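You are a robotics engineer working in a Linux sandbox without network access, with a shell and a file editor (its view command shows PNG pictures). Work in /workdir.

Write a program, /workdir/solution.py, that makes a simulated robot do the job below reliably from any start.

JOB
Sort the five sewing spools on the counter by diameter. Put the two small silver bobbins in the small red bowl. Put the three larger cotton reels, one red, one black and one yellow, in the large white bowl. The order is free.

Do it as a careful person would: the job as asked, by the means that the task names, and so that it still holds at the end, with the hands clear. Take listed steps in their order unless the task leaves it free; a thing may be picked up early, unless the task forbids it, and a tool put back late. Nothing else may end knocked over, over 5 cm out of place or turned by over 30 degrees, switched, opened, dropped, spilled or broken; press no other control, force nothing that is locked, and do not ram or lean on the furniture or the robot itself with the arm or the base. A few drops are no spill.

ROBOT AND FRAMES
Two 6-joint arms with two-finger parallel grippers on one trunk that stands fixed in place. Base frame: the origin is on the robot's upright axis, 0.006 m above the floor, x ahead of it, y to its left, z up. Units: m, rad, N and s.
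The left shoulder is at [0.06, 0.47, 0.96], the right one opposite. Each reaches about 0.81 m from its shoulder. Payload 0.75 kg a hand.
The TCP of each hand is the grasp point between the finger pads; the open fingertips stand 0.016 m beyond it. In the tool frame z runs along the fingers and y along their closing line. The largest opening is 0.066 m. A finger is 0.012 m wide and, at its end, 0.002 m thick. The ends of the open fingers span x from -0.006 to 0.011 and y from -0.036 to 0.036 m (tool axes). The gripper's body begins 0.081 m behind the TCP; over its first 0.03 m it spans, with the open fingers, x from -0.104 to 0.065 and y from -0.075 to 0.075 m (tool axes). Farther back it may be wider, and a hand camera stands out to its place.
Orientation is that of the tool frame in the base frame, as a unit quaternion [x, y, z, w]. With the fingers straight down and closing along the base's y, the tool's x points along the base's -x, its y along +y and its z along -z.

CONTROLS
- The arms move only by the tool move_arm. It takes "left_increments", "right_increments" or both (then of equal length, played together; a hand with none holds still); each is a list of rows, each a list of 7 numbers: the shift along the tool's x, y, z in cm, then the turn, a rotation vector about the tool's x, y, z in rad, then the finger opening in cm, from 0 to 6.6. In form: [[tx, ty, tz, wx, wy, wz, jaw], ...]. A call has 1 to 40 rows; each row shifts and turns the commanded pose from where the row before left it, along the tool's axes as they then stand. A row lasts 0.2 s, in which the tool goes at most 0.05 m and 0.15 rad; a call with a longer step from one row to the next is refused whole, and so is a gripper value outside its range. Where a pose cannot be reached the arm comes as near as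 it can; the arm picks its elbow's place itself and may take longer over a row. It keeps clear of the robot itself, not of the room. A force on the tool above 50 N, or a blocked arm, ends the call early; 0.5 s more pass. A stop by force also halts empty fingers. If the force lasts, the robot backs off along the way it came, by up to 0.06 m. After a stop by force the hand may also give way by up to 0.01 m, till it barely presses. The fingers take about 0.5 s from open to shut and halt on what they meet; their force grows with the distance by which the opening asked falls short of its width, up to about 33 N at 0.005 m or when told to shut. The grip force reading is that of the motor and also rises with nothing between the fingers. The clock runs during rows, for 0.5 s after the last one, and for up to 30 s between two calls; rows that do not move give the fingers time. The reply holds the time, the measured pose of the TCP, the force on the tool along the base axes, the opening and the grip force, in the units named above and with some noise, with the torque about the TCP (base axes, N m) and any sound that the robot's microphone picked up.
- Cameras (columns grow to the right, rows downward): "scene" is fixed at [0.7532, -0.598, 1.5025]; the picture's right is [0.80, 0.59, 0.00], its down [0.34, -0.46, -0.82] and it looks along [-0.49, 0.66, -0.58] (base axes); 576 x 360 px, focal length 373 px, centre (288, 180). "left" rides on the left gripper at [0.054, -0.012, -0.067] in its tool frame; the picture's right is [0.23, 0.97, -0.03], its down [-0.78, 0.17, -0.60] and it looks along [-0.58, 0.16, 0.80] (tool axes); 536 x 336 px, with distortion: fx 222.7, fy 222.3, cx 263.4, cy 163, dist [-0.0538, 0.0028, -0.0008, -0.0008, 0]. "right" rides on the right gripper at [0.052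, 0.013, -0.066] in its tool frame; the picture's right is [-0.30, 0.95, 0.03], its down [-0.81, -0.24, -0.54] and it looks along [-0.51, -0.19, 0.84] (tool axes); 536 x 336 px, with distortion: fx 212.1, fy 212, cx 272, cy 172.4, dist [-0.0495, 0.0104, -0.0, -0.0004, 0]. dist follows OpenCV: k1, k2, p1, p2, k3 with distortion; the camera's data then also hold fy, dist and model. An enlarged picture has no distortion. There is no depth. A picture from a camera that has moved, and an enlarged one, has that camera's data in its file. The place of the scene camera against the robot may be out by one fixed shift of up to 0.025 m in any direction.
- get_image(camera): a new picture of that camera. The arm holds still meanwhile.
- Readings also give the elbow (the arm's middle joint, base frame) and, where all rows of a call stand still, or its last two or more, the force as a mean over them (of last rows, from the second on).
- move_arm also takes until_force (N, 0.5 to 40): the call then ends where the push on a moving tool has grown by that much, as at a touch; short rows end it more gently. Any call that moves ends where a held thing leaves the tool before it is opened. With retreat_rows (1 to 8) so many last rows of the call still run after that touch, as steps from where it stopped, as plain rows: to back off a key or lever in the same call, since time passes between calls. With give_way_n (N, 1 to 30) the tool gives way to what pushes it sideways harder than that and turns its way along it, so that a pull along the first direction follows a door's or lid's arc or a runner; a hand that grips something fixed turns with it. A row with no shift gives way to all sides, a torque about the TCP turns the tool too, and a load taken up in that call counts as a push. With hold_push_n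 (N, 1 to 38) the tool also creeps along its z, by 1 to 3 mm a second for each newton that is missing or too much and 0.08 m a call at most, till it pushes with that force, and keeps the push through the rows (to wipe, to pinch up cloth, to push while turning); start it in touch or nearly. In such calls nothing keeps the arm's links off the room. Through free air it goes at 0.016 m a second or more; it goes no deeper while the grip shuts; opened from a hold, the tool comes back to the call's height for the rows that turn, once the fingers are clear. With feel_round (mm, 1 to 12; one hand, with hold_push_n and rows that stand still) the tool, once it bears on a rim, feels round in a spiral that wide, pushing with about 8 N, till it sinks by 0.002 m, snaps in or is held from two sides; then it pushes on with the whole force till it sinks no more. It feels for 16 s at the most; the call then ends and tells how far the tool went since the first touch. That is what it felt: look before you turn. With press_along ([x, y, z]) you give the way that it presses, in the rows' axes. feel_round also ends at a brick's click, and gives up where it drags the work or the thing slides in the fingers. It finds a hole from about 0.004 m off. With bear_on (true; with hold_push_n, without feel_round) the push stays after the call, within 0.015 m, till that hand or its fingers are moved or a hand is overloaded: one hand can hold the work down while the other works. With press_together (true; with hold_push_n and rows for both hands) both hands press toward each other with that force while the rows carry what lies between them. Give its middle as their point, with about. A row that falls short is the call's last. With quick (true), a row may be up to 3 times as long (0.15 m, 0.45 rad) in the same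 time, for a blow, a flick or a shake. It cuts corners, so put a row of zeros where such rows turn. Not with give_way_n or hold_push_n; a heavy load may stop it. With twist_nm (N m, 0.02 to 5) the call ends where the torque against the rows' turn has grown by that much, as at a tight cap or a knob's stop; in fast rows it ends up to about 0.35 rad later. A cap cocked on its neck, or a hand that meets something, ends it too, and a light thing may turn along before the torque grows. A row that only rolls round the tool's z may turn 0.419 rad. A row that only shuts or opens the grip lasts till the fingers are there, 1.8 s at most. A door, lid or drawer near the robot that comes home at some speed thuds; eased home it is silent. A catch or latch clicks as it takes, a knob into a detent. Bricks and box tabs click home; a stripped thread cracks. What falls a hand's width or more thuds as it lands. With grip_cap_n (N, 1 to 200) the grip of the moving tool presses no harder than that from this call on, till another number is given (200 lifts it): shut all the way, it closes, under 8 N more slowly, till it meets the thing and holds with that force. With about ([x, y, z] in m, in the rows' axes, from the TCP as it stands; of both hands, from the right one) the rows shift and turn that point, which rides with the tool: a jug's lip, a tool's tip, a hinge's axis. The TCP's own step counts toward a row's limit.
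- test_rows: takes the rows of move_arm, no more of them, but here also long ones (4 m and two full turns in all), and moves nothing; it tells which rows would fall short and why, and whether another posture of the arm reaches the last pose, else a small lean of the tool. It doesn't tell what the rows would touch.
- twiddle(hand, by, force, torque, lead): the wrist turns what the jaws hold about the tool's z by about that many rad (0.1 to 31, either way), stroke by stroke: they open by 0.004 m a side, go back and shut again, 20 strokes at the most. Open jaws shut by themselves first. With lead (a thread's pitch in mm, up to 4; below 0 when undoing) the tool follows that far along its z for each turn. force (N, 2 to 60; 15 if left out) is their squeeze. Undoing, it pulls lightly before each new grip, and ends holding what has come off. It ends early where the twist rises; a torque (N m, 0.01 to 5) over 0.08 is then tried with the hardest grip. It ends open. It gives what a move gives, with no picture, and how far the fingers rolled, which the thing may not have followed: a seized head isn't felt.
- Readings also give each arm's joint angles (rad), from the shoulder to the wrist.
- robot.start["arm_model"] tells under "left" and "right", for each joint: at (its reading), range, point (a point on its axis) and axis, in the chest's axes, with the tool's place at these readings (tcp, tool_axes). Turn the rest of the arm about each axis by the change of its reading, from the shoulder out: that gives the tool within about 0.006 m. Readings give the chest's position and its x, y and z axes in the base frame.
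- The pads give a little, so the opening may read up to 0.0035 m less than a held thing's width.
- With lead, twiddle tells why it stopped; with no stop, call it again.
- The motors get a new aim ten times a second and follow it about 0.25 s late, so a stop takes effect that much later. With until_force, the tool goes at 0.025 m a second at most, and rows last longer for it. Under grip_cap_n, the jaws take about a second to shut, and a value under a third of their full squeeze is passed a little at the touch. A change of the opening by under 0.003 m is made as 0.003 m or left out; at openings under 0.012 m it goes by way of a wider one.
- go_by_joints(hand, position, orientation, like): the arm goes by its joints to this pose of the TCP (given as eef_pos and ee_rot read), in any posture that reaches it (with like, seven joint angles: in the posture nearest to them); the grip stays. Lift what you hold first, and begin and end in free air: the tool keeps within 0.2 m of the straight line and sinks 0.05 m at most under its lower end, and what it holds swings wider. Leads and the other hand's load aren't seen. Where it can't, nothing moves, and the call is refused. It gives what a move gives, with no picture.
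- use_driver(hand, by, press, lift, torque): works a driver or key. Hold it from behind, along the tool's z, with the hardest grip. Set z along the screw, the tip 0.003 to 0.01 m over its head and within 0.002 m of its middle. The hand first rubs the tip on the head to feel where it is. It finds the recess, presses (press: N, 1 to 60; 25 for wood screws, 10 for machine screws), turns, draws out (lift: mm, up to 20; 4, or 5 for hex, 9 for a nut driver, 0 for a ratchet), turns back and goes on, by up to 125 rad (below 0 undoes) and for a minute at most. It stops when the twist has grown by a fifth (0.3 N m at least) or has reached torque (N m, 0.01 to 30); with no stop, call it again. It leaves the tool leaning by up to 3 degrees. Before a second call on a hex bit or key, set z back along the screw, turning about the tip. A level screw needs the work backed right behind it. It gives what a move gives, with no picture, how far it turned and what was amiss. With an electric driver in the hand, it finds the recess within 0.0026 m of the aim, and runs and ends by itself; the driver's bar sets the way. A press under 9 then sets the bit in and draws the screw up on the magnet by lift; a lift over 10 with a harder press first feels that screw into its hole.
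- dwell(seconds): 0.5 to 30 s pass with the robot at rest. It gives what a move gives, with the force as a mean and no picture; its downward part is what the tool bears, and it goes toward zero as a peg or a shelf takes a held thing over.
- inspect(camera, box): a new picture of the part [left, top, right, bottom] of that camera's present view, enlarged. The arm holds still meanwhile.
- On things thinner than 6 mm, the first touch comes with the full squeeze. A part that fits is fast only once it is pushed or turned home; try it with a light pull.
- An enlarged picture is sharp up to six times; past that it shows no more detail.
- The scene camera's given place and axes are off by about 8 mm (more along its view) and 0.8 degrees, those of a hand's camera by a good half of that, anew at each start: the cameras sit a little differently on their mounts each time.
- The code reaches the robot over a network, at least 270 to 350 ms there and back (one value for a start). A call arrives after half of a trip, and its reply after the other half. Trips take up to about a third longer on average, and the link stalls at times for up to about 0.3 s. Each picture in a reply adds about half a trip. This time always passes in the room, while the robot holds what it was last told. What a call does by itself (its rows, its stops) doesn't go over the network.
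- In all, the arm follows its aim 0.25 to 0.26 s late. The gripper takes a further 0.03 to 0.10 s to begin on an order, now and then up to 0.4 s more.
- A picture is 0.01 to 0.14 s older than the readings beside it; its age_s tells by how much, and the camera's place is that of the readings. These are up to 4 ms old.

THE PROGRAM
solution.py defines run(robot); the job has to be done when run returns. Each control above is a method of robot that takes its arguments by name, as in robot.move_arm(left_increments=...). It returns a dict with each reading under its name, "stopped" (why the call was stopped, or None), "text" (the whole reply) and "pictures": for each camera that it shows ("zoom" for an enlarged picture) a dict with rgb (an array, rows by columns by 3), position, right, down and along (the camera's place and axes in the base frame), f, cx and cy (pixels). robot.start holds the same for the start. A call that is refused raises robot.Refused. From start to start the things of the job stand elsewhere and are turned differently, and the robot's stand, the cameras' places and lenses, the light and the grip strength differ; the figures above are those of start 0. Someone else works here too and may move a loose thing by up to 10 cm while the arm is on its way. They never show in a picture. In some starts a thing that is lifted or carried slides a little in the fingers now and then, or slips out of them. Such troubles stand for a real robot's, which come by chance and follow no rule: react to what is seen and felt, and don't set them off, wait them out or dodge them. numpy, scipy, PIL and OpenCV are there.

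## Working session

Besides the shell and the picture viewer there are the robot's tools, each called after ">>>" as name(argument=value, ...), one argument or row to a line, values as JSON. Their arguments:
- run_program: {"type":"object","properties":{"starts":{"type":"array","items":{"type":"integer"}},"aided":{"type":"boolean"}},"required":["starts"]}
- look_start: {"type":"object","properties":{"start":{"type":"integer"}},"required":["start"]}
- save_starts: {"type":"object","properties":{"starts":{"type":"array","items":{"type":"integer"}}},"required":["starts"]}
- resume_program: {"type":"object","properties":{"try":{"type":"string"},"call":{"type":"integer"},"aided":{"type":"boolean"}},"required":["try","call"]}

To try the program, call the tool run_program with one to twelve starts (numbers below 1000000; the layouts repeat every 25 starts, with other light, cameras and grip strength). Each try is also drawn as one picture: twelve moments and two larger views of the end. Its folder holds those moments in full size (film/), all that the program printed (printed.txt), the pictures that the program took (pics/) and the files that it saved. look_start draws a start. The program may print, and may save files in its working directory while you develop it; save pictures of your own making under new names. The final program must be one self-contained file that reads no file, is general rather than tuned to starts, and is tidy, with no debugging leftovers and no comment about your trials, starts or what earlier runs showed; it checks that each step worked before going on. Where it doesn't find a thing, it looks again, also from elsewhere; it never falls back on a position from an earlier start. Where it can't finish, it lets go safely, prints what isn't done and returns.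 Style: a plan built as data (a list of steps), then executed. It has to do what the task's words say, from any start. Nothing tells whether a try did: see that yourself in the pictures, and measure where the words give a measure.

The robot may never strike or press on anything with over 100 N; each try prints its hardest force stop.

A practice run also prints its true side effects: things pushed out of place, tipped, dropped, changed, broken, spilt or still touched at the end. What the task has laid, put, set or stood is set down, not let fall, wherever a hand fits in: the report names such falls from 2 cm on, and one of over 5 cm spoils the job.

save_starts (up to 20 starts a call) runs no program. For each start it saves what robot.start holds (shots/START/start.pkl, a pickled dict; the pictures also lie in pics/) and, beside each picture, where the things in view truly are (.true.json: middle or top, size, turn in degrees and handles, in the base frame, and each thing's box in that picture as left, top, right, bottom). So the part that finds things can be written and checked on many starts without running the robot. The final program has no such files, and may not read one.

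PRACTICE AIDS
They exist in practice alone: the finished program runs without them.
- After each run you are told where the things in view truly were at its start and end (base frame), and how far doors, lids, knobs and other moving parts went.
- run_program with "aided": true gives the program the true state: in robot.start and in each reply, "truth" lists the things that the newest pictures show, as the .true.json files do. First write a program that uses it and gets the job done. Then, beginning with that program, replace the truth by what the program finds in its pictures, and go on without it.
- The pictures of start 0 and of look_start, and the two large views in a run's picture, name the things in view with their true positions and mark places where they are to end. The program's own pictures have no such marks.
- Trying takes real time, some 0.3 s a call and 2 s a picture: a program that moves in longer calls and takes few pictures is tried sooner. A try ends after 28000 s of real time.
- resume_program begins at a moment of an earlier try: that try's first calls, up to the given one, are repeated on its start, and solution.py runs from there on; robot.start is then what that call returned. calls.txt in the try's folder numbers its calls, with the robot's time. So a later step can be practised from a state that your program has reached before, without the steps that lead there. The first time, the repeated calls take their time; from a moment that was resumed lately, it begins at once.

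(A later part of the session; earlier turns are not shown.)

```bash
cd /workdir; cat dev/p6_job.py
```

```text
# ---------------------------------------------------------------- the job

ROUNDS = 50
CLEARANCE = 0.012
TRAVEL_HEIGHT = 0.125
STEEPEST_IN_BOWL = {REEL: np.radians(38), BOBBIN: np.radians(26)}


@dataclass
class Step:
    action: str  # a method of Job
    hand: Hand = None
    thing: Thing = None
    taker: Hand = None  # the hand that takes a spool on from the counter, if it does not go straight to its bowl
    place: np.ndarray = None


def effort(hand, point):
    """The lean that the hand needs to work above a point; of two hands that need none, the nearer wins."""
    return least_tilt(hand, point + 0.04 * UP) + 0.01 * apart(point, hand.shoulder)


class Job:
    def __init__(self, robot):
        self.hands = [Hand(robot, side) for side in ("left", "right")]
        self.counter = Counter(robot, self.hands)
        self.troubles = (Trouble, robot.Refused)
        self.setbacks = 0

    # ------------------------------------------------------------ planning

    def plan(self):
        """The steps that are left, as things are known now."""
        counter = self.counter
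        if any(hand.held for hand in self.hands):
            return self.unloading_plan()
        steps = [self.bowl_step(bowl) for bowl in counter.bowls[::-1] if not bowl.measured]
        if steps:
            return steps + self.look_steps([counter.middle])
        for kind, bowl_kind in BOWL_FOR.items():
            spools = counter.loose(kind) if counter.bowl(bowl_kind) else []
            spools.sort(key=lambda spool: (not spool.upright, effort(self.nearest_hand(spool.top), spool.top)))
            for spool in spools:
                steps += self.route(spool, counter.bowl(bowl_kind))
        if counter.all_found():
            return steps
        if counter.searches and not steps:
            counter.fallen |= counter.missing()
        search = self.search_plan(wide=not steps)[counter.searches:][:1]
        counter.searches += len(search)
        return search or steps

    def unloading_plan(self):
        """After a setback, a spool that is still held goes back on the counter, clear of the bowls."""
        look = [] if all(bowl.measured for bowl in self.counter.bowls) else ["survey"]
        return [Step(action, hand, hand.spool, hand) for hand in self.hands if hand.held
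                for action in ("check_grip", *look, "set_down")]

    def nearest_hand(self, point):
        return min(self.hands, key=lambda hand: apart(point, hand.shoulder))

    def bowl_step(self, bowl):
        return Step("check_bowl", self.nearest_hand(bowl.centre), bowl)

    def look_steps(self, places):
        return [Step("look_over", self.nearest_hand(place), place=place) for place in places
                if place is not None and self.nearest_hand(place).viewpoint(place, 0.18)]

    def search_plan(self, wide):
        """Ever wider looks for what is missing."""
        counter = self.counter
        near = self.look_steps([counter.lost_at]) + [
            self.bowl_step(bowl) for bowl in counter.bowls
            if counter.lost_at is not None and apart(bowl.centre, counter.lost_at) < 0.15] + [Step("survey")]
        rings = [counter.middle + radius * rot_z(angle)[:, 1] for radius, count in ((0, 1), (0.16, 6), (0.32, 10))
                 for angle in np.arange(count) * 2 * np.pi / count]
        far = [self.bowl_step(bowl) for bowl in counter.bowls] + self.look_steps(rings) + [Step("survey")]
        return near + far if wide else near

    def route(self, spool, bowl):
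        """One hand takes the spool to its bowl, unless a change of grip on the counter lets it arrive more upright."""
        def steepest(hand, place):
            return max(effort(hand, np.r_[place[:2], spool.top[2]]), effort(hand, bowl.top))

        carrier = min(self.hands, key=lambda hand: steepest(hand, spool.centre))
        giver, taker = self.nearest_hand(spool.centre), self.nearest_hand(bowl.centre)
        lean = steepest(carrier, spool.centre)
        if lean > STEEPEST_IN_BOWL[spool.kind] and any(
                steepest(taker, place) < lean - 0.1
                for place, _ in self.meeting_places(self.counter.terrain(spool), giver, taker)[:1]):
            return [Step("pick", giver, spool, taker), Step("set_down", giver, spool, taker),
                    Step("pick", taker, spool), Step("put", taker, spool)]
        return [Step("pick", carrier, spool), Step("put", carrier, spool)]

    def meeting_places(self, terrain, giver, taker):
        """Roomy places, with their costs, that both hands reach and that lie among the places known to bear."""
        places, room = terrain.clear_spots()
        footing = cv2.convexHull(np.float32(self.counter.footing)[:, :2].copy())
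        outside = -np.array([cv2.pointPolygonTest(footing, tuple(place), True) for place in places])
        costs = (4 * ramp(room, 0.06, 0.02) ** 2 + 1200 * np.maximum(outside, 0) ** 2
                 + apart(places, self.counter.middle)
                 + sum(weight * ramp(apart(places, hand.shoulder), 0.5, 0.9) ** 2
                       for hand, weight in ((giver, 6), (taker, 12))))
        chosen = []
        for i in np.argsort(costs)[:400]:
            if len(chosen) < 10 and all(apart(places[i], place) > 0.02 for place, _ in chosen):
                chosen.append((self.counter.below(places[i]), costs[i]))
        return chosen

    @staticmethod
    def places_in(bowl, hand):
        """Places on a bowl's floor, with their costs; the first ones leave room for the spools to come."""
        places = ([(0.021, 30, 0), (0.021, -90, 1), (0.021, 150, 2)] if bowl.kind is WHITE_BOWL
                  else [(0.013, 0, 0), (0.011, 180, 1)])
        places += [(places[0][0] + 0.001, angle, 3) for angle in range(0, 360, 30)] + [(0, 0, 4)]
        return [(bowl.centre + distance * rot_z(hand.bearing(bowl.centre) + np.radians(angle))[:, 0], cost)
                for distance, angle, cost in places]

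    # ------------------------------------------------------------ moving about

    def travel(self, hand, position, axes, stay_up=False):
        """Goes up, across and down to a pose, clear of all that stands on the counter."""
        for other in self.hands:
            if other is not hand and not other.parked:
                self.park(other)
        hand.parked = False
        terrain, (start, start_axes) = self.counter.terrain(), hand.pose
        points = np.vstack([gripper_points(max(hand.jaw, hand.width))] + hand.load())
        turn = turn_of(axes @ start_axes.T)
        lift = CLEARANCE + terrain.lift_over(np.array([
            self.counter.below(start + s * (position - start)) + points @ (turned(s * turn) @ start_axes).T
            for s in np.linspace(0, 1, 40)]))
        if not hand.held and apart(start, position) > 0.12:
            lift = max(lift, TRAVEL_HEIGHT)
        height = terrain.level + lift
        if start[2] < height - 0.004:
            hand.move(*hand.raised(start, start_axes, height), 0.015)
        hand.move(*hand.raised(position, axes, max(height, position[2])))
        if position[2] < height - 0.004 and not stay_up:
            hand.move(*hand.raised(position, axes, position[2]), 0.015)

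    def standoff(self, distance):
        """After each setback, things are looked at from another distance."""
        return distance + 0.02 * (self.setbacks % 3)

    def go_and_look(self, hand, point, distance):
        pose = hand.viewpoint(point, self.standoff(distance))
        if pose is None:
            raise Trouble(f"the {hand.side} hand cannot get a view of that place")
        if hand.position[2] < self.counter.level + 0.09:
            hand.move(*hand.raised(*hand.pose, self.counter.level + 0.1), 0.015)
        hand.jaw = FULL_OPENING
        self.travel(hand, *pose)

    def go_and_examine(self, hand, thing):
        for _ in range(3):
            self.go_and_look(hand, thing.top, 0.11)
            if self.counter.examine(hand, thing):
                return
        raise Trouble(f"the {thing} does not keep still")

    def park(self, hand, bearing=0.0):
        position, axes = hand.rest_pose(bearing)
        if hand.position[2] < self.counter.level + 0.15:
            hand.move(*hand.raised(*hand.pose, self.counter.level + 0.16), 0.02)
        hand.jaw = hand.jaw if hand.held else FULL_OPENING
        hand.follow(hand.sweep(hand.joints, hand.posture(position, axes), 0.04))
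        hand.parked = bearing == 0

    def carry(self, step, bowl=None):
        """Takes the held spool above a place in the bowl or on the counter, looks again, and sets it down."""
        hand, counter, release = step.hand, self.counter, None
        for _ in range(5):
            terrain, earlier = counter.terrain(), release
            places = (self.places_in(bowl, hand) if bowl
                      else self.meeting_places(terrain, hand, step.taker) + [(hand.spool.centre, 10)])
            release = plan_release(hand, places, terrain, earlier)
            if release is None:
                raise Trouble(f"the {hand.side} hand finds no place for the {hand.spool}")
            goal, along = bowl.top if bowl else release.position, release.axes[:, 2]
            if earlier and release.is_near(earlier):
                outward = (release.position + release.axes @ hand.held.centre - goal) * [1, 1, 0]
                above = release.position + 0.4 * outward + (hand.spool.kind.height + 0.008) * UP
                self.travel(hand, above, release.axes)
                return hand.let_go(release)
            outlook = goal + along / along[2] * self.standoff(0.08)
            self.travel(hand, *hand.framing(outlook, release.axes, goal, 0.27), stay_up=True)
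            hand.check_hold()
            if bowl:
                counter.examine(hand, bowl)
            else:
                counter.glance(hand, release.position)
        raise Trouble(f"the place for the {hand.spool} does not keep still")

    # ------------------------------------------------------------ the steps

    def survey(self, step):
        """Turns both arms out of the scene camera's sight and searches its picture."""
        for hand in sorted(self.hands, key=lambda hand: hand.parked):
            self.park(hand, hand.bearing_clear_of(self.counter.scene_eye, disc(self.counter.middle, 0.35, 0.05)))
        self.counter.search_scene()

    def look_over(self, step):
        self.go_and_look(step.hand, step.place, 0.18)
        self.counter.search_about(step.hand, step.place)

    def check_bowl(self, step):
        if step.hand.viewpoint(step.thing.top, self.standoff(0.11)) is None:
            self.counter.doubt(step.thing, gone=False)
        self.go_and_examine(step.hand, step.thing)
        self.counter.count_in(step.hand, step.thing)

    def pick(self, step):
        hand, spool, counter = step.hand, step.thing, self.counter
        if spool not in counter.loose(spool.kind):
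            raise Trouble(f"a better look has ruled out one {spool}")
        spool.failed.append(np.eye(3))
        self.go_and_examine(hand, spool)
        goals = ([place for place, _ in self.meeting_places(counter.terrain(spool), hand, step.taker)]
                 if step.taker else [counter.bowl(BOWL_FOR[spool.kind]).top]) + [spool.centre]
        grasp = None
        for _ in range(4):
            grasp = plan_grasp(hand, spool, counter.terrain(spool), effort(hand, goals[0]), grasp)
            if grasp is None:
                raise Trouble(f"the {hand.side} hand does not reach the {spool}")
            hand.jaw, planned_at = grasp.opening, spool.centre
            hover = grasp.position + 0.024 * UP - 0.036 * grasp.axes[:, 2]
            self.travel(hand, *hand.framing(hover, grasp.axes, spool.centre, 0.13))
            if not counter.examine(hand, spool):
                raise Trouble(f"the {spool} has been moved")
            if apart(spool.centre, planned_at) < 0.008:
                break
        else:
            raise Trouble(f"the {spool} does not keep still")
        spool.failed[-1] = grasp.axes
        position = grasp_position(spool, grasp.axes)
        hand.move(position + 0.012 * UP - 0.018 * grasp.axes[:, 2], grasp.axes, 0.01)
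        hand.settle(position, grasp.axes)
        hand.take(spool, grasp.width)
        counter.things.remove(spool)
        spool.failed.pop()

    def set_down(self, step):
        self.counter.things.append(self.carry(step))

    def put(self, step):
        hand, counter = step.hand, self.counter
        bowl = counter.bowl(BOWL_FOR[step.thing.kind])
        spool = replace(self.carry(step, bowl), measured=False)
        counter.sorted.append(spool)
        self.check_bowl(replace(step, thing=bowl))
        if not spool.measured:
            counter.lose(spool, bowl.centre)
            raise Trouble(f"the {spool} is not seen in the {bowl}")

    def check_grip(self, step):
        """A spool that has left the fingers is sought below them first."""
        if not step.hand.still_holds():
            step.hand.held = None
            self.counter.lose(step.thing, step.hand.position)
            raise Trouble(f"the {step.hand.side} hand has lost the {step.thing}")

    def withdraw(self, step):
        if not step.hand.parked:
            self.park(step.hand)

    def execute(self, plan):
        """Carries out the steps, up to the first one that fails."""
        for step in plan:
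            try:
                getattr(self, step.action)(step)
            except self.troubles as trouble:
                print(f"Step {step.action} failed: {trouble}.")
                self.setbacks += 1
                return


def run(robot):
    job = Job(robot)
    for _ in range(ROUNDS):
        plan = job.plan()
        if not plan:
            break
        job.execute(plan)
    for hand in job.hands:
        job.execute(job.unloading_plan())
        job.execute([Step("withdraw", hand)])
    for kind, bowl_kind in BOWL_FOR.items():
        if job.counter.lacking(kind):
            print(f"Not done: {job.counter.lacking(kind)} {kind.name}(s) not seen in the {bowl_kind.name}.")
```

```bash
cd /workdir; cat dev/p5_counter.py; cat dev/debug.py
```

```text
# ---------------------------------------------------------------- what is where

SURE = {BOBBIN: 0.65, REEL: 0.7, RED_BOWL: 0.7, WHITE_BOWL: 0.7}  # least score of a thing seen from close by
TRIES_FOR_EACH = 6


class Counter:
    """What is known of the counter and of the things on it."""

    def __init__(self, robot, hands):
        self.robot = robot
        self.scene_eye = np.array(robot.start["pictures"]["scene"]["position"])
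        self.ahead = np.mean([hand.base for hand in hands], 0) + [0.42, 0, 0]
        self.level = self.ahead[2]  # a first guess, till the hands' cameras have measured it
        self.things = []  # bowls and loose spools
        self.sorted = []  # spools in their bowl
        self.views = []
        self.footing = []  # places that are known to bear something
        self.mistaken = []  # what turned out to be something else
        self.fallen = set()  # kinds of spool that may lie on their sides
        self.lost_at, self.searches = None, 0

    def bowl(self, kind):
        return max((thing for thing in self.things if thing.kind is kind),
                   key=lambda thing: thing.score + thing.measured, default=None)

    @property
    def bowls(self):
        return [bowl for bowl in map(self.bowl, BOWL_FOR.values()) if bowl]

    @property
    def middle(self):
        return self.below(np.mean(([bowl.centre for bowl in self.bowls] + [self.ahead])[:2], 0))

    def below(self, point):
        return np.r_[point[:2], self.level]

    def lacking(self, kind):
        """How many spools of this kind have not been seen in their bowl."""
        return max(kind.count - sum(spool.measured for spool in self.sorted if spool.kind is kind), 0)

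    def loose(self, kind):
        """The spools that are still to be sorted, the likeliest first."""
        spools = [thing for thing in self.things
                  if thing.kind is kind and len(thing.failed) < TRIES_FOR_EACH and not self.in_its_bowl(thing)]
        spools.sort(key=lambda spool: 0.1 * len(spool.failed) - 0.15 * spool.upright - spool.score)
        return spools[:self.lacking(kind)]

    def missing(self, least=0.0):
        """The kinds of spool of which too few have been found with more than this score."""
        return {kind for kind in BOWL_FOR if sum(spool.score > least for spool in self.loose(kind)) < self.lacking(kind)}

    def all_found(self, least=0.0):
        return len(self.bowls) == 2 and not self.missing(least)

    def terrain(self, without=None):
        return Terrain(self.middle, self.things + self.sorted, self.views[-30:], without)

    def prepared(self, view, place):
        return view.find_counter(self.below(place), self.things)

    def in_its_bowl(self, spool):
        bowl = self.bowl(BOWL_FOR.get(spool.kind))
        return bowl is not None and apart(spool.centre, bowl.centre) < bowl.kind.radius - 0.004

    def update(self, thing, seen):
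        """Moves a known thing to where it was seen; what is in a bowl goes with it."""
        for spool in self.sorted:
            if thing is self.bowl(BOWL_FOR[spool.kind]):
                spool.centre = spool.centre + (seen.centre - thing.centre) * [1, 1, 0]
        thing.centre, thing.axis = seen.centre, UP if seen.upright else seen.axis
        thing.score = max(thing.score, seen.score)

    def lose(self, thing, place):
        """Begins a new search for a thing that was last at this place."""
        self.lost_at, self.searches = self.below(place), 0
        self.fallen.add(thing.kind)

    def doubt(self, thing, gone):
        """Drops a thing that has gone or never was there; a bowl that has been measured gets a second look first."""
        if thing.kind.inside and thing.measured:
            thing.measured = False
            return
        self.things.remove(thing)
        if gone:
            self.lose(thing, thing.centre)
        else:
            self.mistaken.append(thing)

    def merge(self, view, found, keep_within):
        """Takes in what a picture shows; measured things keep their place if it shows them this near."""
        for seen in found:
            if np.linalg.norm(seen.centre - view.eye) > 0.15:  # too far for its size to tell its distance
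                seen.centre = view.at_height(seen.centre, self.level + seen.half_height)
        new, known = [seen for seen in distinct(found) if not self.in_its_bowl(seen)], list(self.things)
        for thing, seen in sorted(product(known, new), key=lambda pair: apart(pair[0].centre, pair[1].centre)):
            distance = apart(thing.centre, seen.centre)
            reach = 0.14 if thing.kind.inside or view.is_bare(thing.centre) else 0.04
            if thing.kind is seen.kind and thing in known and seen in new and distance < reach:
                known.remove(thing)
                new.remove(seen)
                if distance > keep_within * thing.measured:
                    self.update(thing, seen)
                    thing.measured = thing.measured and distance < 0.04
        self.things += [seen for seen in new if seen.score > 0.8 or not any(
            other.kind is seen.kind and apart(other.centre, seen.centre) < 0.025 for other in self.mistaken)]

    def search_scene(self):
        """Looks for the bowls in the scene picture, and for the spools in enlarged parts of it.

        Bowls that have been measured show by how much the camera's given place is out."""
        scene, found = View(self.robot.get_image(camera="scene")["pictures"]["scene"]), []
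        for offset in (0, -0.35, 0.35):
            place = self.below(self.ahead + [0, offset, 0])
            self.prepared(scene, place)
            for kind in BOWL_FOR.values():
                found += find(scene, kind, place, 0.45, least=0.5)[:1]
        shifts = [bowl.centre - scene.at_height(seen.centre, bowl.centre[2])
                  for bowl, seen in product(self.bowls, found) if bowl.measured and seen.kind is bowl.kind]
        scene.eye += min((shift for shift in shifts if np.linalg.norm(shift) < 0.1), key=np.linalg.norm, default=0)
        self.merge(scene, found, 0.04)
        for box in scene.tiles(self.middle, 0.4, 0.0008):
            if self.all_found(0.65):
                break
            tile = View(self.robot.inspect(camera="scene", box=box)["pictures"]["zoom"])
            tile.eye = scene.eye
            self.merge(tile, find_spools(self.prepared(tile, self.middle), self.middle, 0.42, self.fallen, 0.56), 0.04)

    def take_in(self, view, place):
        place = self.below(place)
        for kind in BOWL_FOR.values():
            self.merge(view, find(view, kind, place, 0.25, least=0.75)[:1], 0.006)
        spools = find_spools(view, place, 0.2, self.fallen, 0.63)
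        self.merge(view, spools, 0.004)
        self.footing += [spool.centre for spool in spools if spool.score > 0.8]

    def glance(self, hand, place):
        """Takes in all that a hand's camera shows about a place."""
        view = self.prepared(hand.look(), place)
        self.take_in(view, place)
        for earlier in self.views:
            earlier.shed()
        self.views.append(view)
        return view

    def search_about(self, hand, place):
        """A glance, and enlarged pictures of the specks in it that may be a missing bobbin."""
        view = self.glance(hand, place)
        specks = [speck for speck in find(view, BOBBIN, self.below(place), 0.2, LYING, 0.3)
                  if all(apart(speck.centre, thing.centre) > thing.kind.radius + 0.025 for thing in self.things)]
        for speck in specks[:3]:
            if BOBBIN in self.missing():
                zoom = self.prepared(hand.look(speck.hull(0.04)), speck.centre)
                self.merge(zoom, find_spools(zoom, self.below(speck.centre), 0.04, self.fallen, 0.63), 0.004)

    def close_up(self, hand, thing):
        """The thing as an enlarged picture shows it, or None. The counter may seem higher or lower from here."""
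        kind, place = thing.kind, self.below(thing.centre)
        least = SURE[kind] - 0.18 * bool(hand.held)  # a held spool hides much of a bowl
        for reach in (0.015, 0.045):
            zoom, found = self.prepared(hand.look(thing.hull(reach)), place), []
            for rise in (0, -1, 1, -2, 2):
                if kind.inside:
                    found += find(zoom, kind, place + 0.012 * rise * UP, reach + 0.03, least=least)
                elif not found or found[0].score < 0.86:
                    found += find_spools(zoom, place + 0.006 * rise * UP, reach + 0.04, self.fallen & {kind}, least)
                found = distinct(seen for seen in found
                                 if seen.kind is kind and apart(seen.centre, place) < max(reach, 0.025))
            if found:
                return min(found, key=lambda seen: apart(seen.centre, place) - 0.1 * seen.score)
        return None

    def examine(self, hand, thing):
        """Finds a thing again with a hand's camera and measures it; False if it has been moved some way off."""
        expected, axes = thing.centre, hand.pose[1]
        view = self.glance(hand, expected)
        if apart(thing.centre, expected) > 0.04:
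            return False
        seen = self.close_up(hand, thing)
        if seen is None:
            self.doubt(thing, gone=thing.measured or view.is_bare(thing.centre))
            raise Trouble(f"the {thing} is not where it was thought to be")
        self.level = hand.learn(seen, thing)
        if np.linalg.norm(turn_of(hand.pose[1] @ axes.T)) > 0.01:
            self.take_in(hand.mounted(view), expected)
        self.update(thing, seen)
        thing.measured = True
        self.things = [other for other in self.things if other is thing or not (
            self.in_its_bowl(other)
            or (other.kind is thing.kind and apart(other.centre, thing.centre) < 1.4 * thing.kind.radius))]
        self.footing.append(thing.centre)
        return True

    def count_in(self, hand, bowl):
        """Looks into a bowl. A spool that was put there counts once it is seen, and as long as it is not missed."""
        kind = next(kind for kind in BOWL_FOR if BOWL_FOR[kind] is bowl.kind)
        zoom = self.prepared(hand.look(bowl.hull(0.01)), bowl.centre)
        zoom.crowded = True
        floor = self.below(bowl.centre) + bowl.kind.inside[0][1] * UP
        found = [seen for seen in find_spools(zoom, floor, 0.6 * bowl.kind.radius, {kind}, 0.5) if seen.kind is kind]
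        for seen in found:
            seen.centre = zoom.at_height(seen.centre, max(seen.centre[2], floor[2] + seen.half_height - 0.002))
        new, missed = list(found), [spool for spool in self.sorted if spool.kind is kind]
        for spool, seen in sorted(product(missed, new), key=lambda pair: np.linalg.norm(
                pair[0].centre - pair[1].centre) - 0.03 * pair[1].score):
            if spool in missed and seen in new and (seen.score > 0.62 or apart(spool.centre, seen.centre) < 0.012):
                missed.remove(spool)
                new.remove(seen)
                spool.centre, spool.axis, spool.measured = seen.centre, seen.axis, True
        uncovered = zoom.without(seen.hull() for seen in found)
        for spool in missed:
            spool.measured = ((spool.measured and not uncovered.sees(spool.top))
                              or (kind is REEL and shows_thread(uncovered, spool.centre, bowl)))
        self.sorted += [replace(seen, measured=True) for seen in new if seen.score > 0.75]

# ---- development harness (not part of the solution)
import pickle, time, traceback
np.set_printoptions(linewidth=200, suppress=True, precision=1)
_N={'bobbin':BOBBIN,'cotton reel':REEL,'dip bowl':RED_BOWL,'cereal bowl':WHITE_BOWL}
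_S=dict(calls=0,truth=[],clock=0); _V=[]; _F=open('log.txt','w')
def L(*a): print(f"[{_S['calls']} {_S['clock']:.0f}s]",*a,file=_F,flush=True)
def mm(v): return (np.asarray(v)*1000).round(1)
class _Spy:
    def __init__(s,r): s.r=r; s.start=r.start; s.Refused=r.Refused
    def __getattr__(s,n):
        def f(**k):
            rep=getattr(s.r,n)(**k); _S['calls']+=1; _S['clock']=rep.get('clock',_S['clock'])
            if rep.get('pictures'): _S['truth']=rep.get('truth',[]); _S['pic']=list(rep['pictures'].values())[0]
            if rep.get('stopped') or 'sound' in rep.get('text','') or 'thud' in rep.get('text',''): L('   !!',rep['stopped'],[l for l in rep['text'].split('\n') if 'sound' in l or 'thud' in l or 'width' in l or 'contact' in l])
            return rep
        return f
def _true(t):
    T=[u for u in _S['truth'] if _N.get(u['name']) is t.kind]
    return min(T,key=lambda u:apart(u['centre'],t.centre)) if T else None
def _d(t):
    u=_true(t)
    return f"{t.kind.name[:3]}{'' if t.upright else '(lying)'} {mm(t.centre).round()} s{t.score:.2f}"+(f" err{mm(t.centre-u['centre'])} t{u.get('tilt')}" if u else '')
def _wrap(o,n,after=None,before=None):
    g=isinstance(o,dict); f=o[n] if g else getattr(o,n)
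    def w(*a,**k):
        if before: before(*a,**k)
        r=f(*a,**k)
        if after: after(r,*a,**k)
        return r
    o.__setitem__(n,w) if g else setattr(o,n,w)
def _keep(v,c,*a):
    _V.append(dict(call=_S['calls'],jpg=cv2.imencode('.jpg',v.rgb.astype(np.uint8)[...,::-1],[cv2.IMWRITE_JPEG_QUALITY,98,cv2.IMWRITE_JPEG_SAMPLING_FACTOR,cv2.IMWRITE_JPEG_SAMPLING_FACTOR_444])[1],
      pic={k:x for k,x in _S['pic'].items() if k!='rgb'},eye=v.eye,axes=v.axes,unhidden=np.packbits(v.unhidden>0),truth=_S['truth'],place=c.below(a[1]),
      things=[(t.kind.name,t.centre,t.axis) for t in c.things],by=[f.name for f in traceback.extract_stack()]))
_wrap(Counter,'prepared',_keep)
for _n in('survey','look_over','check_bowl','pick','put','set_down'):
    _wrap(Job,_n,before=lambda j,s,n=_n:L(n.upper(),s.hand and s.hand.side,s.thing and _d(s.thing)[:28],s.taker and s.taker.side,s.place))
_wrap(Counter,'search_scene',lambda r,c:L('  scene:',' | '.join(_d(t).split('err')[0] for t in c.things)))
_wrap(Job,'look_over',lambda r,j,s:L('  known:',' | '.join(_d(t) for t in j.counter.things)))
_wrap(Counter,'examine',lambda r,c,h,t,*a:L('  seen',_d(t),'level',mm(c.level),'off',np.degrees(h.offsets[1:])))
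_wrap(Counter,'count_in',lambda r,c,h,b:L('  in bowl:',' | '.join(_d(t)+('' if t.measured else ' UNSEEN') for t in c.sorted if BOWL_FOR[t.kind] is b.kind)))
def _mv(n):
    def f(m,h,*a):
        if m: L(f"  {n} tilt {np.degrees(tilt_of(m.axes)):.0f} swing {(np.degrees(np.arctan2(-m.axes[0,1],m.axes[1,1])-h.bearing(m.position))+180)%360-180:.0f} open {m.opening*1000:.0f} cost {m.cost:.2f} at {mm(m.position).round()}")
    return f
_wrap(globals(),'plan_grasp',_mv('grasp')); _wrap(globals(),'plan_release',_mv('release'))
_wrap(Arm,'settle',lambda r,h,p,a,*x:L('  settled',mm(h.position-p),np.degrees(turn_of(h.pose[1]@a.T))))
_wrap(Hand,'take',lambda r,h,*a:L('  took',mm(h.width),mm(h.held.centre)))
_wrap(Job,'travel',lambda r,j,h,*a,**k:h.held and L('  carried at',mm(h.position[2]-j.counter.level),'w',mm(h.width)))
def _held(v,c,h,pl):
    if h.held:
        p,R=h.pose; t=replace(h.held,centre=p+R@h.held.centre); u=_true(t)
        if u: L('  held: true - thought (tool)',mm(R.T@(u['centre']-t.centre)),'tilt',u['tilt'],'thought',round(np.degrees(np.arccos(abs((R@h.held.axis)[2])))))
_wrap(Counter,'glance',_held)
_run=run
def run(robot):
    global print
    import builtins
    def print(*a,**k):
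        builtins.print(*a,**k)
        if 'file' not in k: L('>>',*a)
    t=time.process_time()
    try: _run(_Spy(robot))
    except Exception: L(traceback.format_exc()); raise
    finally:
        pickle.dump(_V,open('views.pkl','wb')); print('calls',_S['calls'],'clock',_S['clock'],'cpu',round(time.process_time()-t))
```

```bash
cd /workdir; cat dev/p2_view.py dev/p3_find.py
```

```text
# ---------------------------------------------------------------- pictures

class View:
    """A picture with the camera that took it."""

    def __init__(self, picture):
        self.rgb = np.asarray(picture["rgb"], np.float32)
        self.eye = np.array(picture["position"], float)
        self.axes = np.column_stack([picture[name] for name in ("right", "down", "along")])
        self.focal = np.array([picture["f"], picture.get("fy", picture["f"])])
        self.centre = np.array([picture["cx"], picture["cy"]]) - 0.5
        self.distortion = np.array(picture.get("dist", np.zeros(5)), float)
        self.size = np.array(self.rgb.shape[1::-1])
        self.unhidden = np.ones(self.rgb.shape[:2], np.float32)
        self.tone = np.log(self.rgb + 0.5 * np.median(self.rgb) + 5)
        self.edge_maps = {}
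        self.grey = self.calm = self.bare = None
        self.crowded = False  # spools stand so close here that only their tops can be relied on

    def project(self, points):
        local = (points - self.eye) @ self.axes
        flat = local[..., :2] / np.maximum(local[..., 2:], 1e-3)
        if self.distortion.any():
            k1, k2, p1, p2, k3 = self.distortion
            r2 = np.minimum((flat ** 2).sum(-1, keepdims=True), 4.0)
            skew = np.clip(2 * flat @ [[p2], [p1]], -0.1, 0.1)
            flat = flat * (1 + r2 * (k1 + r2 * (k2 + r2 * k3)) + skew) + r2 * [p2, p1]
        return flat * self.focal + self.centre

    def at_height(self, points, height):
        """The points on the same lines of sight at this height."""
        return self.eye + (points - self.eye) * (height - self.eye[2]) / (points[..., 2:] - self.eye[2])

    def project_edges(self, points, tangents):
        """Pixels and unit normals of edges in space."""
        pixels = self.project(points)
        return pixels, unit(self.project(points + 1e-4 * tangents) - pixels)[..., ::-1] * [-1, 1]

    @staticmethod
    def sample(image, pixels):
        """The image's values at these pixels; 0 outside it."""
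        flat = np.clip(pixels, -1e4, 1e4).astype(np.float32).reshape(-1, 2)
        padded = np.resize(flat, (len(flat) // 1024 + 1, 1024, 2))
        values = cv2.remap(image, padded, None, cv2.INTER_LINEAR).reshape(-1, *image.shape[2:])
        return values[:len(flat)].reshape(pixels.shape[:-1] + image.shape[2:])

    def colour(self, points):
        return self.sample(self.rgb, self.project(points)) + 1

    def sees(self, points):
        return self.sample(self.unhidden, self.project(points)) > 0.99

    def is_bare(self, points):
        """Whether bare counter shows behind these points."""
        return self.sample(self.bare, self.project(points)) > 0.5

    def patch_width(self, points):
        """How wide the patch is that breaks the bare counter at these points; 0 where it lies bare."""
        patches = np.uint8(cv2.erode(self.unhidden, brush(3)) > self.bare)
        _, labels, boxes, _ = cv2.connectedComponentsWithStats(patches)
        widths = np.float32(boxes[:, 2:4].max(1)[labels] * patches)
        return self.sample(widths, np.round(self.project(points))) / self.scale(points)

    def scale(self, points):
        """Pixels to a metre at these points."""
        return self.focal[0] / np.maximum((points - self.eye) @ self.axes[:, 2], 0.03)

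    def edge_map(self, blur):
        """Each pixel's edge direction (as a doubled angle), of length near 1 on a clear edge."""
        blur = round(blur * 2) / 2
        if blur not in self.edge_maps:
            tone = cv2.GaussianBlur(self.tone, (0, 0), 0.8)
            gx, gy = (cv2.Scharr(tone, -1, *way, scale=1 / 32) for way in ((1, 0), (0, 1)))
            xx, yy, xy = (cv2.GaussianBlur(a.mean(2), (0, 0), max(blur, 0.5))
                          for a in (gx * gx, gy * gy, gx * gy))
            floor = 4 * np.percentile(xx + yy, 40) + 1e-6
            self.edge_maps[blur] = np.dstack([xx - yy, 2 * xy]) / (xx + yy + floor)[..., None]
        return self.edge_maps[blur]

    def agreement(self, points, tangents, blur):
        """From -1 to 1 for each point: whether the picture has an edge there that runs this way."""
        pixels, normals = self.project_edges(points, tangents)
        found, nx, ny = self.sample(self.edge_map(blur), pixels), normals[..., 0], normals[..., 1]
        return found[..., 0] * (nx * nx - ny * ny) + found[..., 1] * 2 * nx * ny

    def without(self, bodies):
        """This view, with what lies behind the bodies (each a set of points) marked as not seen."""
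        view = copy(self)
        view.unhidden = self.unhidden.copy()
        for points in bodies:
            points = points[(points - self.eye) @ self.axes[:, 2] > 0.005]
            if len(points):
                hull = cv2.convexHull(np.clip(self.project(points), -2e4, 2e4).astype(np.int32))
                cv2.fillConvexPoly(view.unhidden, hull, 0)
                cv2.polylines(view.unhidden, [hull], True, 0, int(0.002 * self.scale(points[0])) + 1)
        return view

    def find_counter(self, middle, things=()):
        """Takes the commonest colour between the things here as the counter's, and marks where it lies bare."""
        grid = disc(middle, 0.2, 0.006)
        pixels = self.project(grid)[self.without(thing.hull() for thing in things).sees(grid)]
        if len(pixels) < 20:
            pixels = np.argwhere(self.unhidden[::8, ::8])[:, ::-1] * 8.0
        smooth = np.log(cv2.GaussianBlur(self.rgb, (0, 0), 1.2) + 1)
        colours = self.sample(smooth, pixels)
        near = np.linalg.norm(colours[::len(colours) // 150 + 1, None] - colours, axis=-1) < 0.25
        self.grey = np.exp(np.median(colours[near[near.sum(1).argmax()]], 0))
        smooth -= np.log(self.grey)
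        light = smooth.mean(2)
        slope = np.hypot(*np.gradient(light))
        calm = ((np.ptp(smooth, axis=2) < 0.2) & (np.abs(light + 0.1) < 0.6) & (self.unhidden > 0)
                & (slope < 0.008 + 4 * np.percentile(self.sample(slope, pixels), 35)))
        self.calm = calm.astype(np.float32)
        opened = cv2.morphologyEx(self.calm, cv2.MORPH_OPEN, brush(min(0.009 * self.scale(middle), 20)))
        labels = ndimage.label(opened)[0]
        votes = np.bincount(labels[tuple(pixels.astype(int).T[::-1])], minlength=labels.max() + 1)
        votes[0] = 0
        self.bare = (votes > 0.25 * votes.max())[labels].astype(np.float32)
        return self

    def shed(self):
        """Keeps only the camera and where the counter lies bare."""
        self.rgb = self.tone = self.edge_maps = self.calm = self.unhidden = None

    def box_around(self, points):
        """The part of the picture that holds these points, in the picture's own proportions."""
        pixels = self.project(points)
        low, high = pixels.min(0), pixels.max(0)
        half = self.size / 2 * np.clip(((high - low) / self.size).max(), 1 / 6, 0.9)
        middle = np.clip((low + high) / 2, half, self.size - half)
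        return [int(v) for v in (*(middle - half), *(middle + half))]

    def tiles(self, middle, extent, pixel):
        """Overlapping boxes round middle, nearest first, each enlarged till a pixel spans so many metres."""
        points = disc(middle, extent, 0.03)
        pixels = np.clip(self.project(points), 0, self.size)
        size = self.size * np.clip(self.scale(middle) * pixel, 1 / 6, 0.9)
        low = np.minimum(pixels.min(0), self.size - size)
        high = np.maximum(pixels.max(0) - size, low)
        counts = np.ceil((high - low) / (0.85 * size)).astype(int) + 1
        corners = sorted(np.array(list(product(*map(np.linspace, low, high, counts)))),
                         key=lambda corner: apart(corner + size / 2, self.project(middle)))
        return [[int(v) for v in (*corner, *(corner + size))] for corner in corners]


def fit_edges(view, outline, spread, reach, outward=None):
    """Draws outline(x) -> (points, tangents, shown) onto the edges near it, from x = 0 on.

    spread says how far each part of x may be expected to go, reach how far the edges may lie (pixels),
    outward how the colour changes across them, if that is known.
    Gives x, its deviations and the share of the outline that lies on an edge."""
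    x, spread = np.zeros(len(spread)), np.asarray(spread)
    tone = cv2.GaussianBlur(view.tone, (0, 0), 0.7)
    for span in (reach, max(reach / 2, 2.0), max(reach / 3, 1.5)):
        points, tangents, shown = outline(x * spread)
        shown = shown & view.sees(points)
        pixels, normals = view.project_edges(points, tangents)
        steps = np.arange(-span - 1, span + 1.01, 0.125)
        profile = view.sample(tone, pixels[:, None] + steps[:, None] * normals[:, None])
        change = profile[:, 12:] - profile[:, :-12]
        contrast = np.linalg.norm(change, axis=-1) if outward is None else change @ outward
        contrast = ndimage.gaussian_filter1d(contrast, 3) * np.exp(-0.5 * (steps[6:-6] / (span + 1)) ** 2)
        edges = pixels + steps[6:-6][contrast.argmax(1), None] * normals

        def misses(x):
            miss = ((view.project(outline(x * spread)[0]) - edges) * normals).sum(1)[shown] / 0.6
            return np.r_[np.sign(miss) * np.sqrt(np.log1p(miss ** 2)), x]

        fit = least_squares(misses, x, method="lm", max_nfev=60)
        x = fit.x
    doubt = np.linalg.norm(np.linalg.pinv(fit.jac), axis=1) * spread
    return x * spread, doubt, (np.abs(fit.fun[:-len(x)]) < 1.15).sum() / max(shown.sum(), 1)


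# ---------------------------------------------------------------- the hand and its camera

PAD_X, TIP_Z = 0.0027, 0.016
CUBE = np.array(list(product((-1, 1), repeat=3)))
FINGER_RIM = np.array([[12.4, 13.2, -8], [7.6, 2.3, 16], [7.6, 0, 16], [-2.1, 0, 16], [-12.6, 3, -12]]) / 1000


def finger_edges(width):
    """The outline of the open fingertips as the hand's camera sees it, in the tool frame."""
    points, tangents = [], []
    for side, (first, count) in product((1, -1), ((0, 10), (2, 4), (3, 10))):
        a, b = (FINGER_RIM[first:first + 2] + [0, width / 2, 0]) * [1, side, 1]
        points += list(np.linspace(a, b, count + 2)[1:-1])
        tangents += [side * unit(b - a)] * count
    return np.array(points), np.array(tangents)


def camera_shift(view, position, axes, width):
    """Where the camera truly sits against its given place (tool frame), and how well that fits."""
    points, tangents = finger_edges(width)

    def outline(shift):
        return position + (points - shift[..., None, :]) @ axes.T, tangents @ axes.T, np.ones(len(points), bool)

    def contrast(shifts):
        pixels, normals = view.project_edges(*outline(shifts)[:2])
        rise = view.sample(tone, pixels + step * normals) - view.sample(tone, pixels - step * normals)
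        return np.clip(rise, -0.15, 0.15).mean(1)

    tone, step = view.tone.mean(2), 0.0008 * view.scale(position)
    guesses = np.array(list(product(np.linspace(-0.018, 0.018, 31), repeat=3)))
    rough = guesses[in_batches(contrast, guesses).argmax()]
    fine, _, share = fit_edges(view, lambda x: outline(rough + x), [0.003] * 3, 1.5 * step)
    return rough + fine, share


def finger_corners(width, side):
    """The corners of one finger's hull in the tool frame."""
    sections = ((TIP_Z, 0.005, 0.0025), (-0.040, 0.017, 0.029), (-0.062, 0.021, 0.032))
    return np.array([[PAD_X + x * half, side * (width / 2 + y * thick), z]
                     for z, half, thick in sections for x, y in product((-1, 1), (0, 1))])


# ---------------------------------------------------------------- finding things

@dataclass(frozen=True)
class Kind:
    name: str
    radius: float
    height: float
    count: int
    inside: tuple = ()  # a bowl's inner (radius, height), from its middle out


BOBBIN = Kind("bobbin", 0.01025, 0.0117, 2)
REEL = Kind("cotton reel", 0.0147, 0.048, 3)
RED_BOWL = Kind("red bowl", 0.042, 0.041, 1,
                ((0, 0.007), (0.024, 0.007), (0.029, 0.013), (0.034, 0.023), (0.038, 0.041)))
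WHITE_BOWL = Kind("white bowl", 0.0715, 0.059, 1,
                  ((0, 0.007), (0.037, 0.007), (0.047, 0.016), (0.058, 0.030), (0.068, 0.059)))
BOWL_FOR = {REEL: WHITE_BOWL, BOBBIN: RED_BOWL}
THREAD_RADIUS, HUB_RADIUS = 0.0133, 0.0028
LINING_RADIUS = 0.0383  # where the red bowl's pale inside meets its red rim
REDDER = (0.7, -1.0, 0.0)
WHITE_BOWL_WALL = np.array([(0.0715, 0.057), (0.068, 0.043), (0.062, 0.028), (0.052, 0.014), (0.036, 0.002)])
LYING = [rot_z(a)[:, 0] for a in np.radians(np.arange(0, 180, 10))]


@dataclass(eq=False)
class Thing:
    kind: Kind
    centre: np.ndarray
    axis: np.ndarray
    score: float = 0.0
    doubt: np.ndarray = None  # deviations of the fit: across, across and along the sight, then three turns
    measured: bool = False  # whether a hand's camera has seen it from close by
    failed: list = field(default_factory=list)  # the tool axes of each vain try to pick it up

    @property
    def upright(self):
        return abs(self.axis[2]) > 0.7

    @property
    def half_height(self):
        return self.kind.height / 2 if self.upright else self.kind.radius

    @property
    def top(self):
        return self.centre + self.half_height * UP

    def hull(self, margin=0.0):
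        """Points round both ends and the middle."""
        solid = Solid(self.centre, self.axis, self.centre + [0.3, 0.5, 0.8])
        heights = np.repeat([-1, 0, 1], 12) * (self.kind.height / 2 + margin)
        return solid.at(self.kind.radius + margin, heights, np.arange(36) * 30)[0]

    def __str__(self):
        return self.kind.name


class Solid:
    """Points of round things at one or many centres; angle 0 and the upper end both face the camera."""

    def __init__(self, centres, axis, eye):
        self.centres = centres[..., None, :]
        sight = eye - self.centres
        self.axis = axis * np.where(sight @ axis[:, None] < 0, -1, 1) if abs(axis[2]) < 0.7 else axis
        self.rise = (sight * self.axis).sum(-1)
        across = sight - self.rise[..., None] * self.axis + 1e-7
        self.run = np.linalg.norm(across, axis=-1)
        self.front = unit(across)
        self.side = np.cross(self.axis, self.front)

    def at(self, radius, height, degrees):
        """Points, and the ring's tangents there; heights count from the middle."""
        angle, radius, height = (np.asarray(a, float)[..., None] for a in (np.radians(degrees), radius, height))
        spoke = np.cos(angle) * self.front + np.sin(angle) * self.side
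        tangent = np.cos(angle) * self.side - np.sin(angle) * self.front
        return self.centres + radius * spoke + height * self.axis, tangent

    def reach(self, radius, height, degrees, level):
        """How far from the axis a point seems to lie, seen against the plane at this level."""
        share = (level - height) / np.maximum(self.rise - height, 1e-3)
        return radius * (1 - share) + share * self.run * np.cos(np.radians(degrees))


def outline_of(view, kind, centres, axis):
    """Points and tangents of the edges that a thing shows, and which of them are in sight."""
    solid, top, parts = Solid(centres, axis, view.eye), kind.height / 2, []
    ring = np.arange(0, 360, 7.5 if kind.inside else 15)
    if kind is RED_BOWL:
        parts.append((*solid.at(LINING_RADIUS, top - 0.001, ring), True))
    elif kind is WHITE_BOWL:
        radii, heights = (WHITE_BOWL_WALL - [0, top]).T
        outermost = np.argmax([solid.reach(r, h, ring, top) for r, h in zip(radii, heights)], 0)
        parts.append((*solid.at(radii[outermost], heights[outermost], ring), True))
    else:
        flange = 0.002 if kind is REEL else 0.0006
        parts.append((*solid.at(kind.radius, top - flange * (np.cos(np.radians(ring)) > 0), ring), True))
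        arc = np.linspace(-60, 60, 7) if abs(axis[2]) > 0.7 else np.linspace(-75, 75, 11)
        parts.append((*solid.at(kind.radius, -top, arc),
                      solid.reach(kind.radius, -top, arc, top) > kind.radius + 0.002))
    if kind is REEL:
        heights = np.tile(np.linspace(-0.8, 0.5, 6) * top, 2)
        angles = np.degrees(np.arccos(np.minimum(THREAD_RADIUS / solid.run, 1))) * np.repeat([-1, 1], 6)
        points = solid.at(THREAD_RADIUS, heights, angles)[0]
        parts.append((points, 0 * points + solid.axis, solid.reach(0, heights, 0, top) > 0.008))
    if view.crowded and abs(axis[2]) > 0.7:
        parts[1:] = [(points, tangents, False) for points, tangents, _ in parts[1:]]
    points, tangents = (np.concatenate([part[i] for part in parts], -2) for i in (0, 1))
    return points, tangents, np.concatenate([np.broadcast_to(s, p.shape[:-1]) for p, _, s in parts], -1)


def ramp(value, low, high):
    return np.clip((value - low) / (high - low), 0, 1)


def hues(colours):
    """From 0 to 1, how red, yellow and black these colours are; 1, 1, 1 is the counter's colour."""
    r, g, b = np.moveaxis(np.log(colours), -1, 0)
    return {"black": ramp(colours.max(-1), 1.3, 0.6) * ramp(np.ptp([r, g, b], axis=0), 0.45, 0.3),
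            "red": ramp(r - g, 0.15, 0.35) * ramp((g - b) / (np.abs(r - g) + 0.05), 0.9, 0.55),
            "yellow": ramp(g - b, 0.2, 0.4) * ramp((r - g) / (np.abs(g - b) + 0.05), 0.6, 0.45)}


def likeness(view, kind, centres, axis):
    """From 0 to 1, how well the colours about these centres suit the kind."""
    solid, top, ring = Solid(centres, axis, view.eye), kind.height / 2, np.arange(0, 360, 45)
    upright, steep = abs(axis[2]) > 0.7, ((solid.rise - top) / solid.run)[..., 0]

    def shade(radius, height, degrees=ring):
        return view.colour(solid.at(radius, height, degrees)[0]) / view.grey

    def mean_seen(values, radius, height):
        seen = view.sees(solid.at(radius, height, ring)[0])
        return (values * seen).sum(-1) / np.maximum(seen.sum(-1), 1)

    face = np.log(shade(0.62 * kind.radius, top))
    light, tint = (mean_seen(a, 0.62 * kind.radius, top) for a in (face.mean(-1), np.ptp(face, axis=-1)))
    plain = ramp(tint, 0.85, 0.6) if kind.inside else ramp(tint, 0.6, 0.4)
    if kind is WHITE_BOWL:
        inner, rim, outer = (np.log(shade(share * kind.radius, top)).mean(-1) for share in (0.88, 0.97, 1.25))
        brighter = ramp(np.maximum(inner, rim) - outer, 0, 0.12)
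        return plain * ramp(mean_seen(brighter, 1.25 * kind.radius, top), 0.2, 0.5)
    if kind is RED_BOWL:
        rim = np.max([hues(shade(r, top - 0.001))["red"] for r in (0.038, 0.040, 0.042)], 0)
        return plain * ramp(mean_seen(rim - hues(np.exp(face))["red"] / 2, 0.04, top), 0.1, 0.4)
    hub = np.log(shade([0] + [0.001] * 4, top, [0, 0, 90, 180, 270])).mean(-1).min(-1) - light
    even = ramp(mean_seen(np.abs(face.mean(-1) - light[..., None]), 0.62 * kind.radius, top), 0.15, 0.06)
    if kind is BOBBIN:
        around = centres[..., None, :] + 0.026 * np.array([rot_z(a)[:, 0] for a in np.radians(ring)])
        seen = view.sees(around)
        bare = (view.sample(view.calm, view.project(around)) * seen).sum(-1) / np.maximum(seen.sum(-1), 1)
        top_face = even * ramp(hub, -0.22, -0.1) * ramp(light, -1, -0.7) * ramp(steep, 0.3, 0.4)
        return plain * ramp(bare + view.crowded, 0.1, 0.35) * (top_face if upright else 1)
    body = shade(THREAD_RADIUS, np.repeat([-0.6, -0.2, 0.2], 3) * top, [-35, 0, 35] * 3)
    thread = ramp(np.max([share.mean(-1) for share in hues(body).values()], 0), 0.1, 0.4)
    if upright:
        from_above = plain * even * ramp(hub, -0.08, -0.22) * ramp(light, -0.15, 0.1) * ramp(steep, 0.15, 0.25)
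        from_beside = thread * ramp(steep, 0.35, 0.25) * (solid.run[..., 0] < 0.18)
        return np.maximum(from_above, from_beside)
    ends = [np.max([shade(kind.radius, end * (top - inset), [-30, 0, 30]).min(-1).mean(-1)
                    for inset in (-0.001, 0.001, 0.003)], 0) for end in (-1, 1)]
    return thread * ramp(np.min(ends, 0) / body.min(-1).mean(-1), 1.1, 1.35)


def hub_match(view, centre, axis):
    """From 0 to 1, how well a face seen from above shows a reel's one round hole, and no print."""
    solid = Solid(centre, axis, view.eye)
    if abs(axis[2]) < 0.7 or solid.rise[0] - REEL.height / 2 < 0.3 * solid.run[0]:
        return 1.0
    radii = np.linspace(0, 0.75 * REEL.radius, 200)
    light = view.colour(solid.at(radii, REEL.height / 2, 137.5 * np.arange(200))[0]).mean(1)
    blur = 0.0007 + 1.2 / view.scale(centre)
    ideal = ramp(radii, HUB_RADIUS - blur, HUB_RADIUS + blur)
    return ramp(unit(light - light.mean()) @ unit(ideal - ideal.mean()), 0.55, 0.8)


def shows_thread(view, place, bowl):
    """Whether the colour of a reel shows near a place in a bowl."""
    points = disc(place, 0.03, 0.002)
    inside = view.sees(points) & (apart(view.at_height(points, bowl.top[2]), bowl.centre) < 0.9 * bowl.kind.radius)
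    return any(((share > 0.9) & inside).mean() > 0.16 for share in hues(view.colour(points) / view.grey).values())


def support(view, kind, centres, axis, blur):
    """How much of the outline the picture bears out; what is out of sight counts a little against it."""
    points, tangents, shown = outline_of(view, kind, centres, axis)
    seen, unseen_weight = shown & view.sees(points), 0.25 if kind.inside else 0.4
    return ((view.agreement(points, tangents, blur) * seen).sum(-1)
            / (seen.sum(-1) + unseen_weight * (shown & ~seen).sum(-1)))


def refine(view, kind, centre, axis, tip=0.07):
    """Fits a thing's outline to the picture; its known size gives its distance."""
    sight = centre - view.eye
    sideways = unit(np.cross(sight, view.axes[:, 1]))
    frame = np.column_stack([sideways, unit(np.cross(sight, sideways)), unit(sight)])

    def pose(x):
        return centre + frame @ x[:3], turned(x[3:]) @ axis

    size = kind.radius * view.scale(centre)
    spread = [kind.radius / 3] * 2 + [min(0.06 * np.linalg.norm(sight), 0.015), tip, tip, 0.2]
    x, doubt, _ = fit_edges(view, lambda x: outline_of(view, kind, *pose(x)), spread,
                            max(2.0, (0.08 if kind is WHITE_BOWL else 0.16) * size),
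                            REDDER if kind is RED_BOWL else None)
    score = support(view, kind, *pose(x), max(0.5, 0.02 * size)) * likeness(view, kind, *pose(x))
    if kind is REEL:
        score *= hub_match(view, *pose(x))
    return Thing(kind, *pose(x), float(score), doubt)


def find(view, kind, middle, extent, axes=(UP,), least=0.6):
    """The things of a kind that rest within extent of middle and at about its level. Best first."""
    grid = disc(middle, extent, kind.radius / (12 if kind.inside else 6))
    grid = grid[(view.sees(grid + kind.height / 2 * UP) | bool(kind.inside)) & (view.scale(grid) * kind.radius > 5)]
    grid = grid[np.abs(view.project(grid) / view.size - 0.5).max(1) < 0.8]
    if len(axes) > 1 and not view.crowded:
        widths = view.patch_width(grid + kind.radius * UP)
        # On its rim, a bobbin looks like a piece of any long edge, so it has to stand alone.
        widest = 0.037 + 8 / view.scale(grid) if kind is BOBBIN else np.inf
        grid = grid[(widths > 1.6 * kind.radius) & (widths < widest)]
    if len(grid) == 0:
        return []
    blur = float(np.clip(0.07 * kind.radius * np.median(view.scale(grid)), 0.5, 7 if kind.inside else 4))
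    guesses = []
    for axis in axes:
        centres = grid + UP * Thing(kind, middle, axis).half_height
        looks = in_batches(lambda part: likeness(view, kind, part, axis), centres)
        centres, looks = centres[looks > 0.3], looks[looks > 0.3]
        if len(centres):
            scores = in_batches(lambda part: support(view, kind, part, axis, blur), centres) * (0.5 + looks / 2)
            guesses += [(scores[i], centres[i], axis) for i in np.flatnonzero(scores > 0.25)]
    tried, found = [], []
    for _, centre, axis in sorted(guesses, key=lambda guess: -guess[0]):
        if len(tried) < 4 + 2 * kind.count and all(apart(centre, other) > 0.5 * kind.radius for other in tried):
            tried.append(centre)
            found.append(refine(view, kind, centre, axis))
    return distinct([thing for thing in found if thing.score >= least
                     and abs(thing.centre[2] - thing.half_height - middle[2]) < 0.03 + 2 * thing.doubt[2]])


def distinct(things):
    """The best of those that stand in each other's place."""
    kept = []
    for thing in sorted(things, key=lambda thing: -thing.score):
        if all(apart(thing.centre, other.centre) > 1.4 * thing.kind.radius for other in kept):
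            kept.append(thing)
    return kept


def find_spools(view, middle, extent, lying=(), least=0.6):
    """The reels and bobbins in a picture; the kinds named in lying are sought on their sides too."""
    spools = []
    for kind in (REEL, BOBBIN):
        found = find(view, kind, middle, extent, least=max(least, 0.62) if kind is REEL else least)
        if kind in lying:
            rest = view.without(thing.hull() for thing in found if thing.score > 0.7)
            found = distinct(found + find(rest, kind, middle, extent, LYING, max(least, 0.62)))
        view = view.without(thing.hull() for thing in found)
        spools += found
    return spools
```

```bash
cd /workdir; cat dev/when.py; cat dev/sub.py; python3 dev/when.py 019_start75 'milk jug'; ls runs | tail -30; df -h . | tail -1
```

```text
import sys,pickle,numpy as np
V=pickle.load(open(f'/workdir/runs/{sys.argv[1]}/views.pkl','rb')); last={}
for d in V:
    for t in d['truth']:
        if t['name'] in sys.argv[2:]:
            k=t['name']; c=np.array(t['centre'])
            if k in last and np.linalg.norm(c-last[k][1])>.003: print(k,'between',last[k][0],d['call'],last[k][1],c,t['tilt'])
            last[k]=d['call'],c
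def sub(f,a,b):
    import glob
    f=glob.glob(f'/workdir/dev/{f}*.py')[0]; s=open(f).read(); assert s.count(a)==1,(f,a,s.count(a)); open(f,'w').write(s.replace(a,b))
014_start16
014_start17
014_start19
015_start20
015_start22
015_start23
016_start16
016_start17
016_start19
016_start24
017_start64
017_start65
017_start66
017_start67
017_start68
017_start69
018_start55
018_start65
018_start70
018_start72
018_start73
018_start74
019_start75
019_start78
019_start79
019_start82
019_start83
019_start85
019_start87
019_start97
/dev/vda        252G  3.7G   78G   5% /
```

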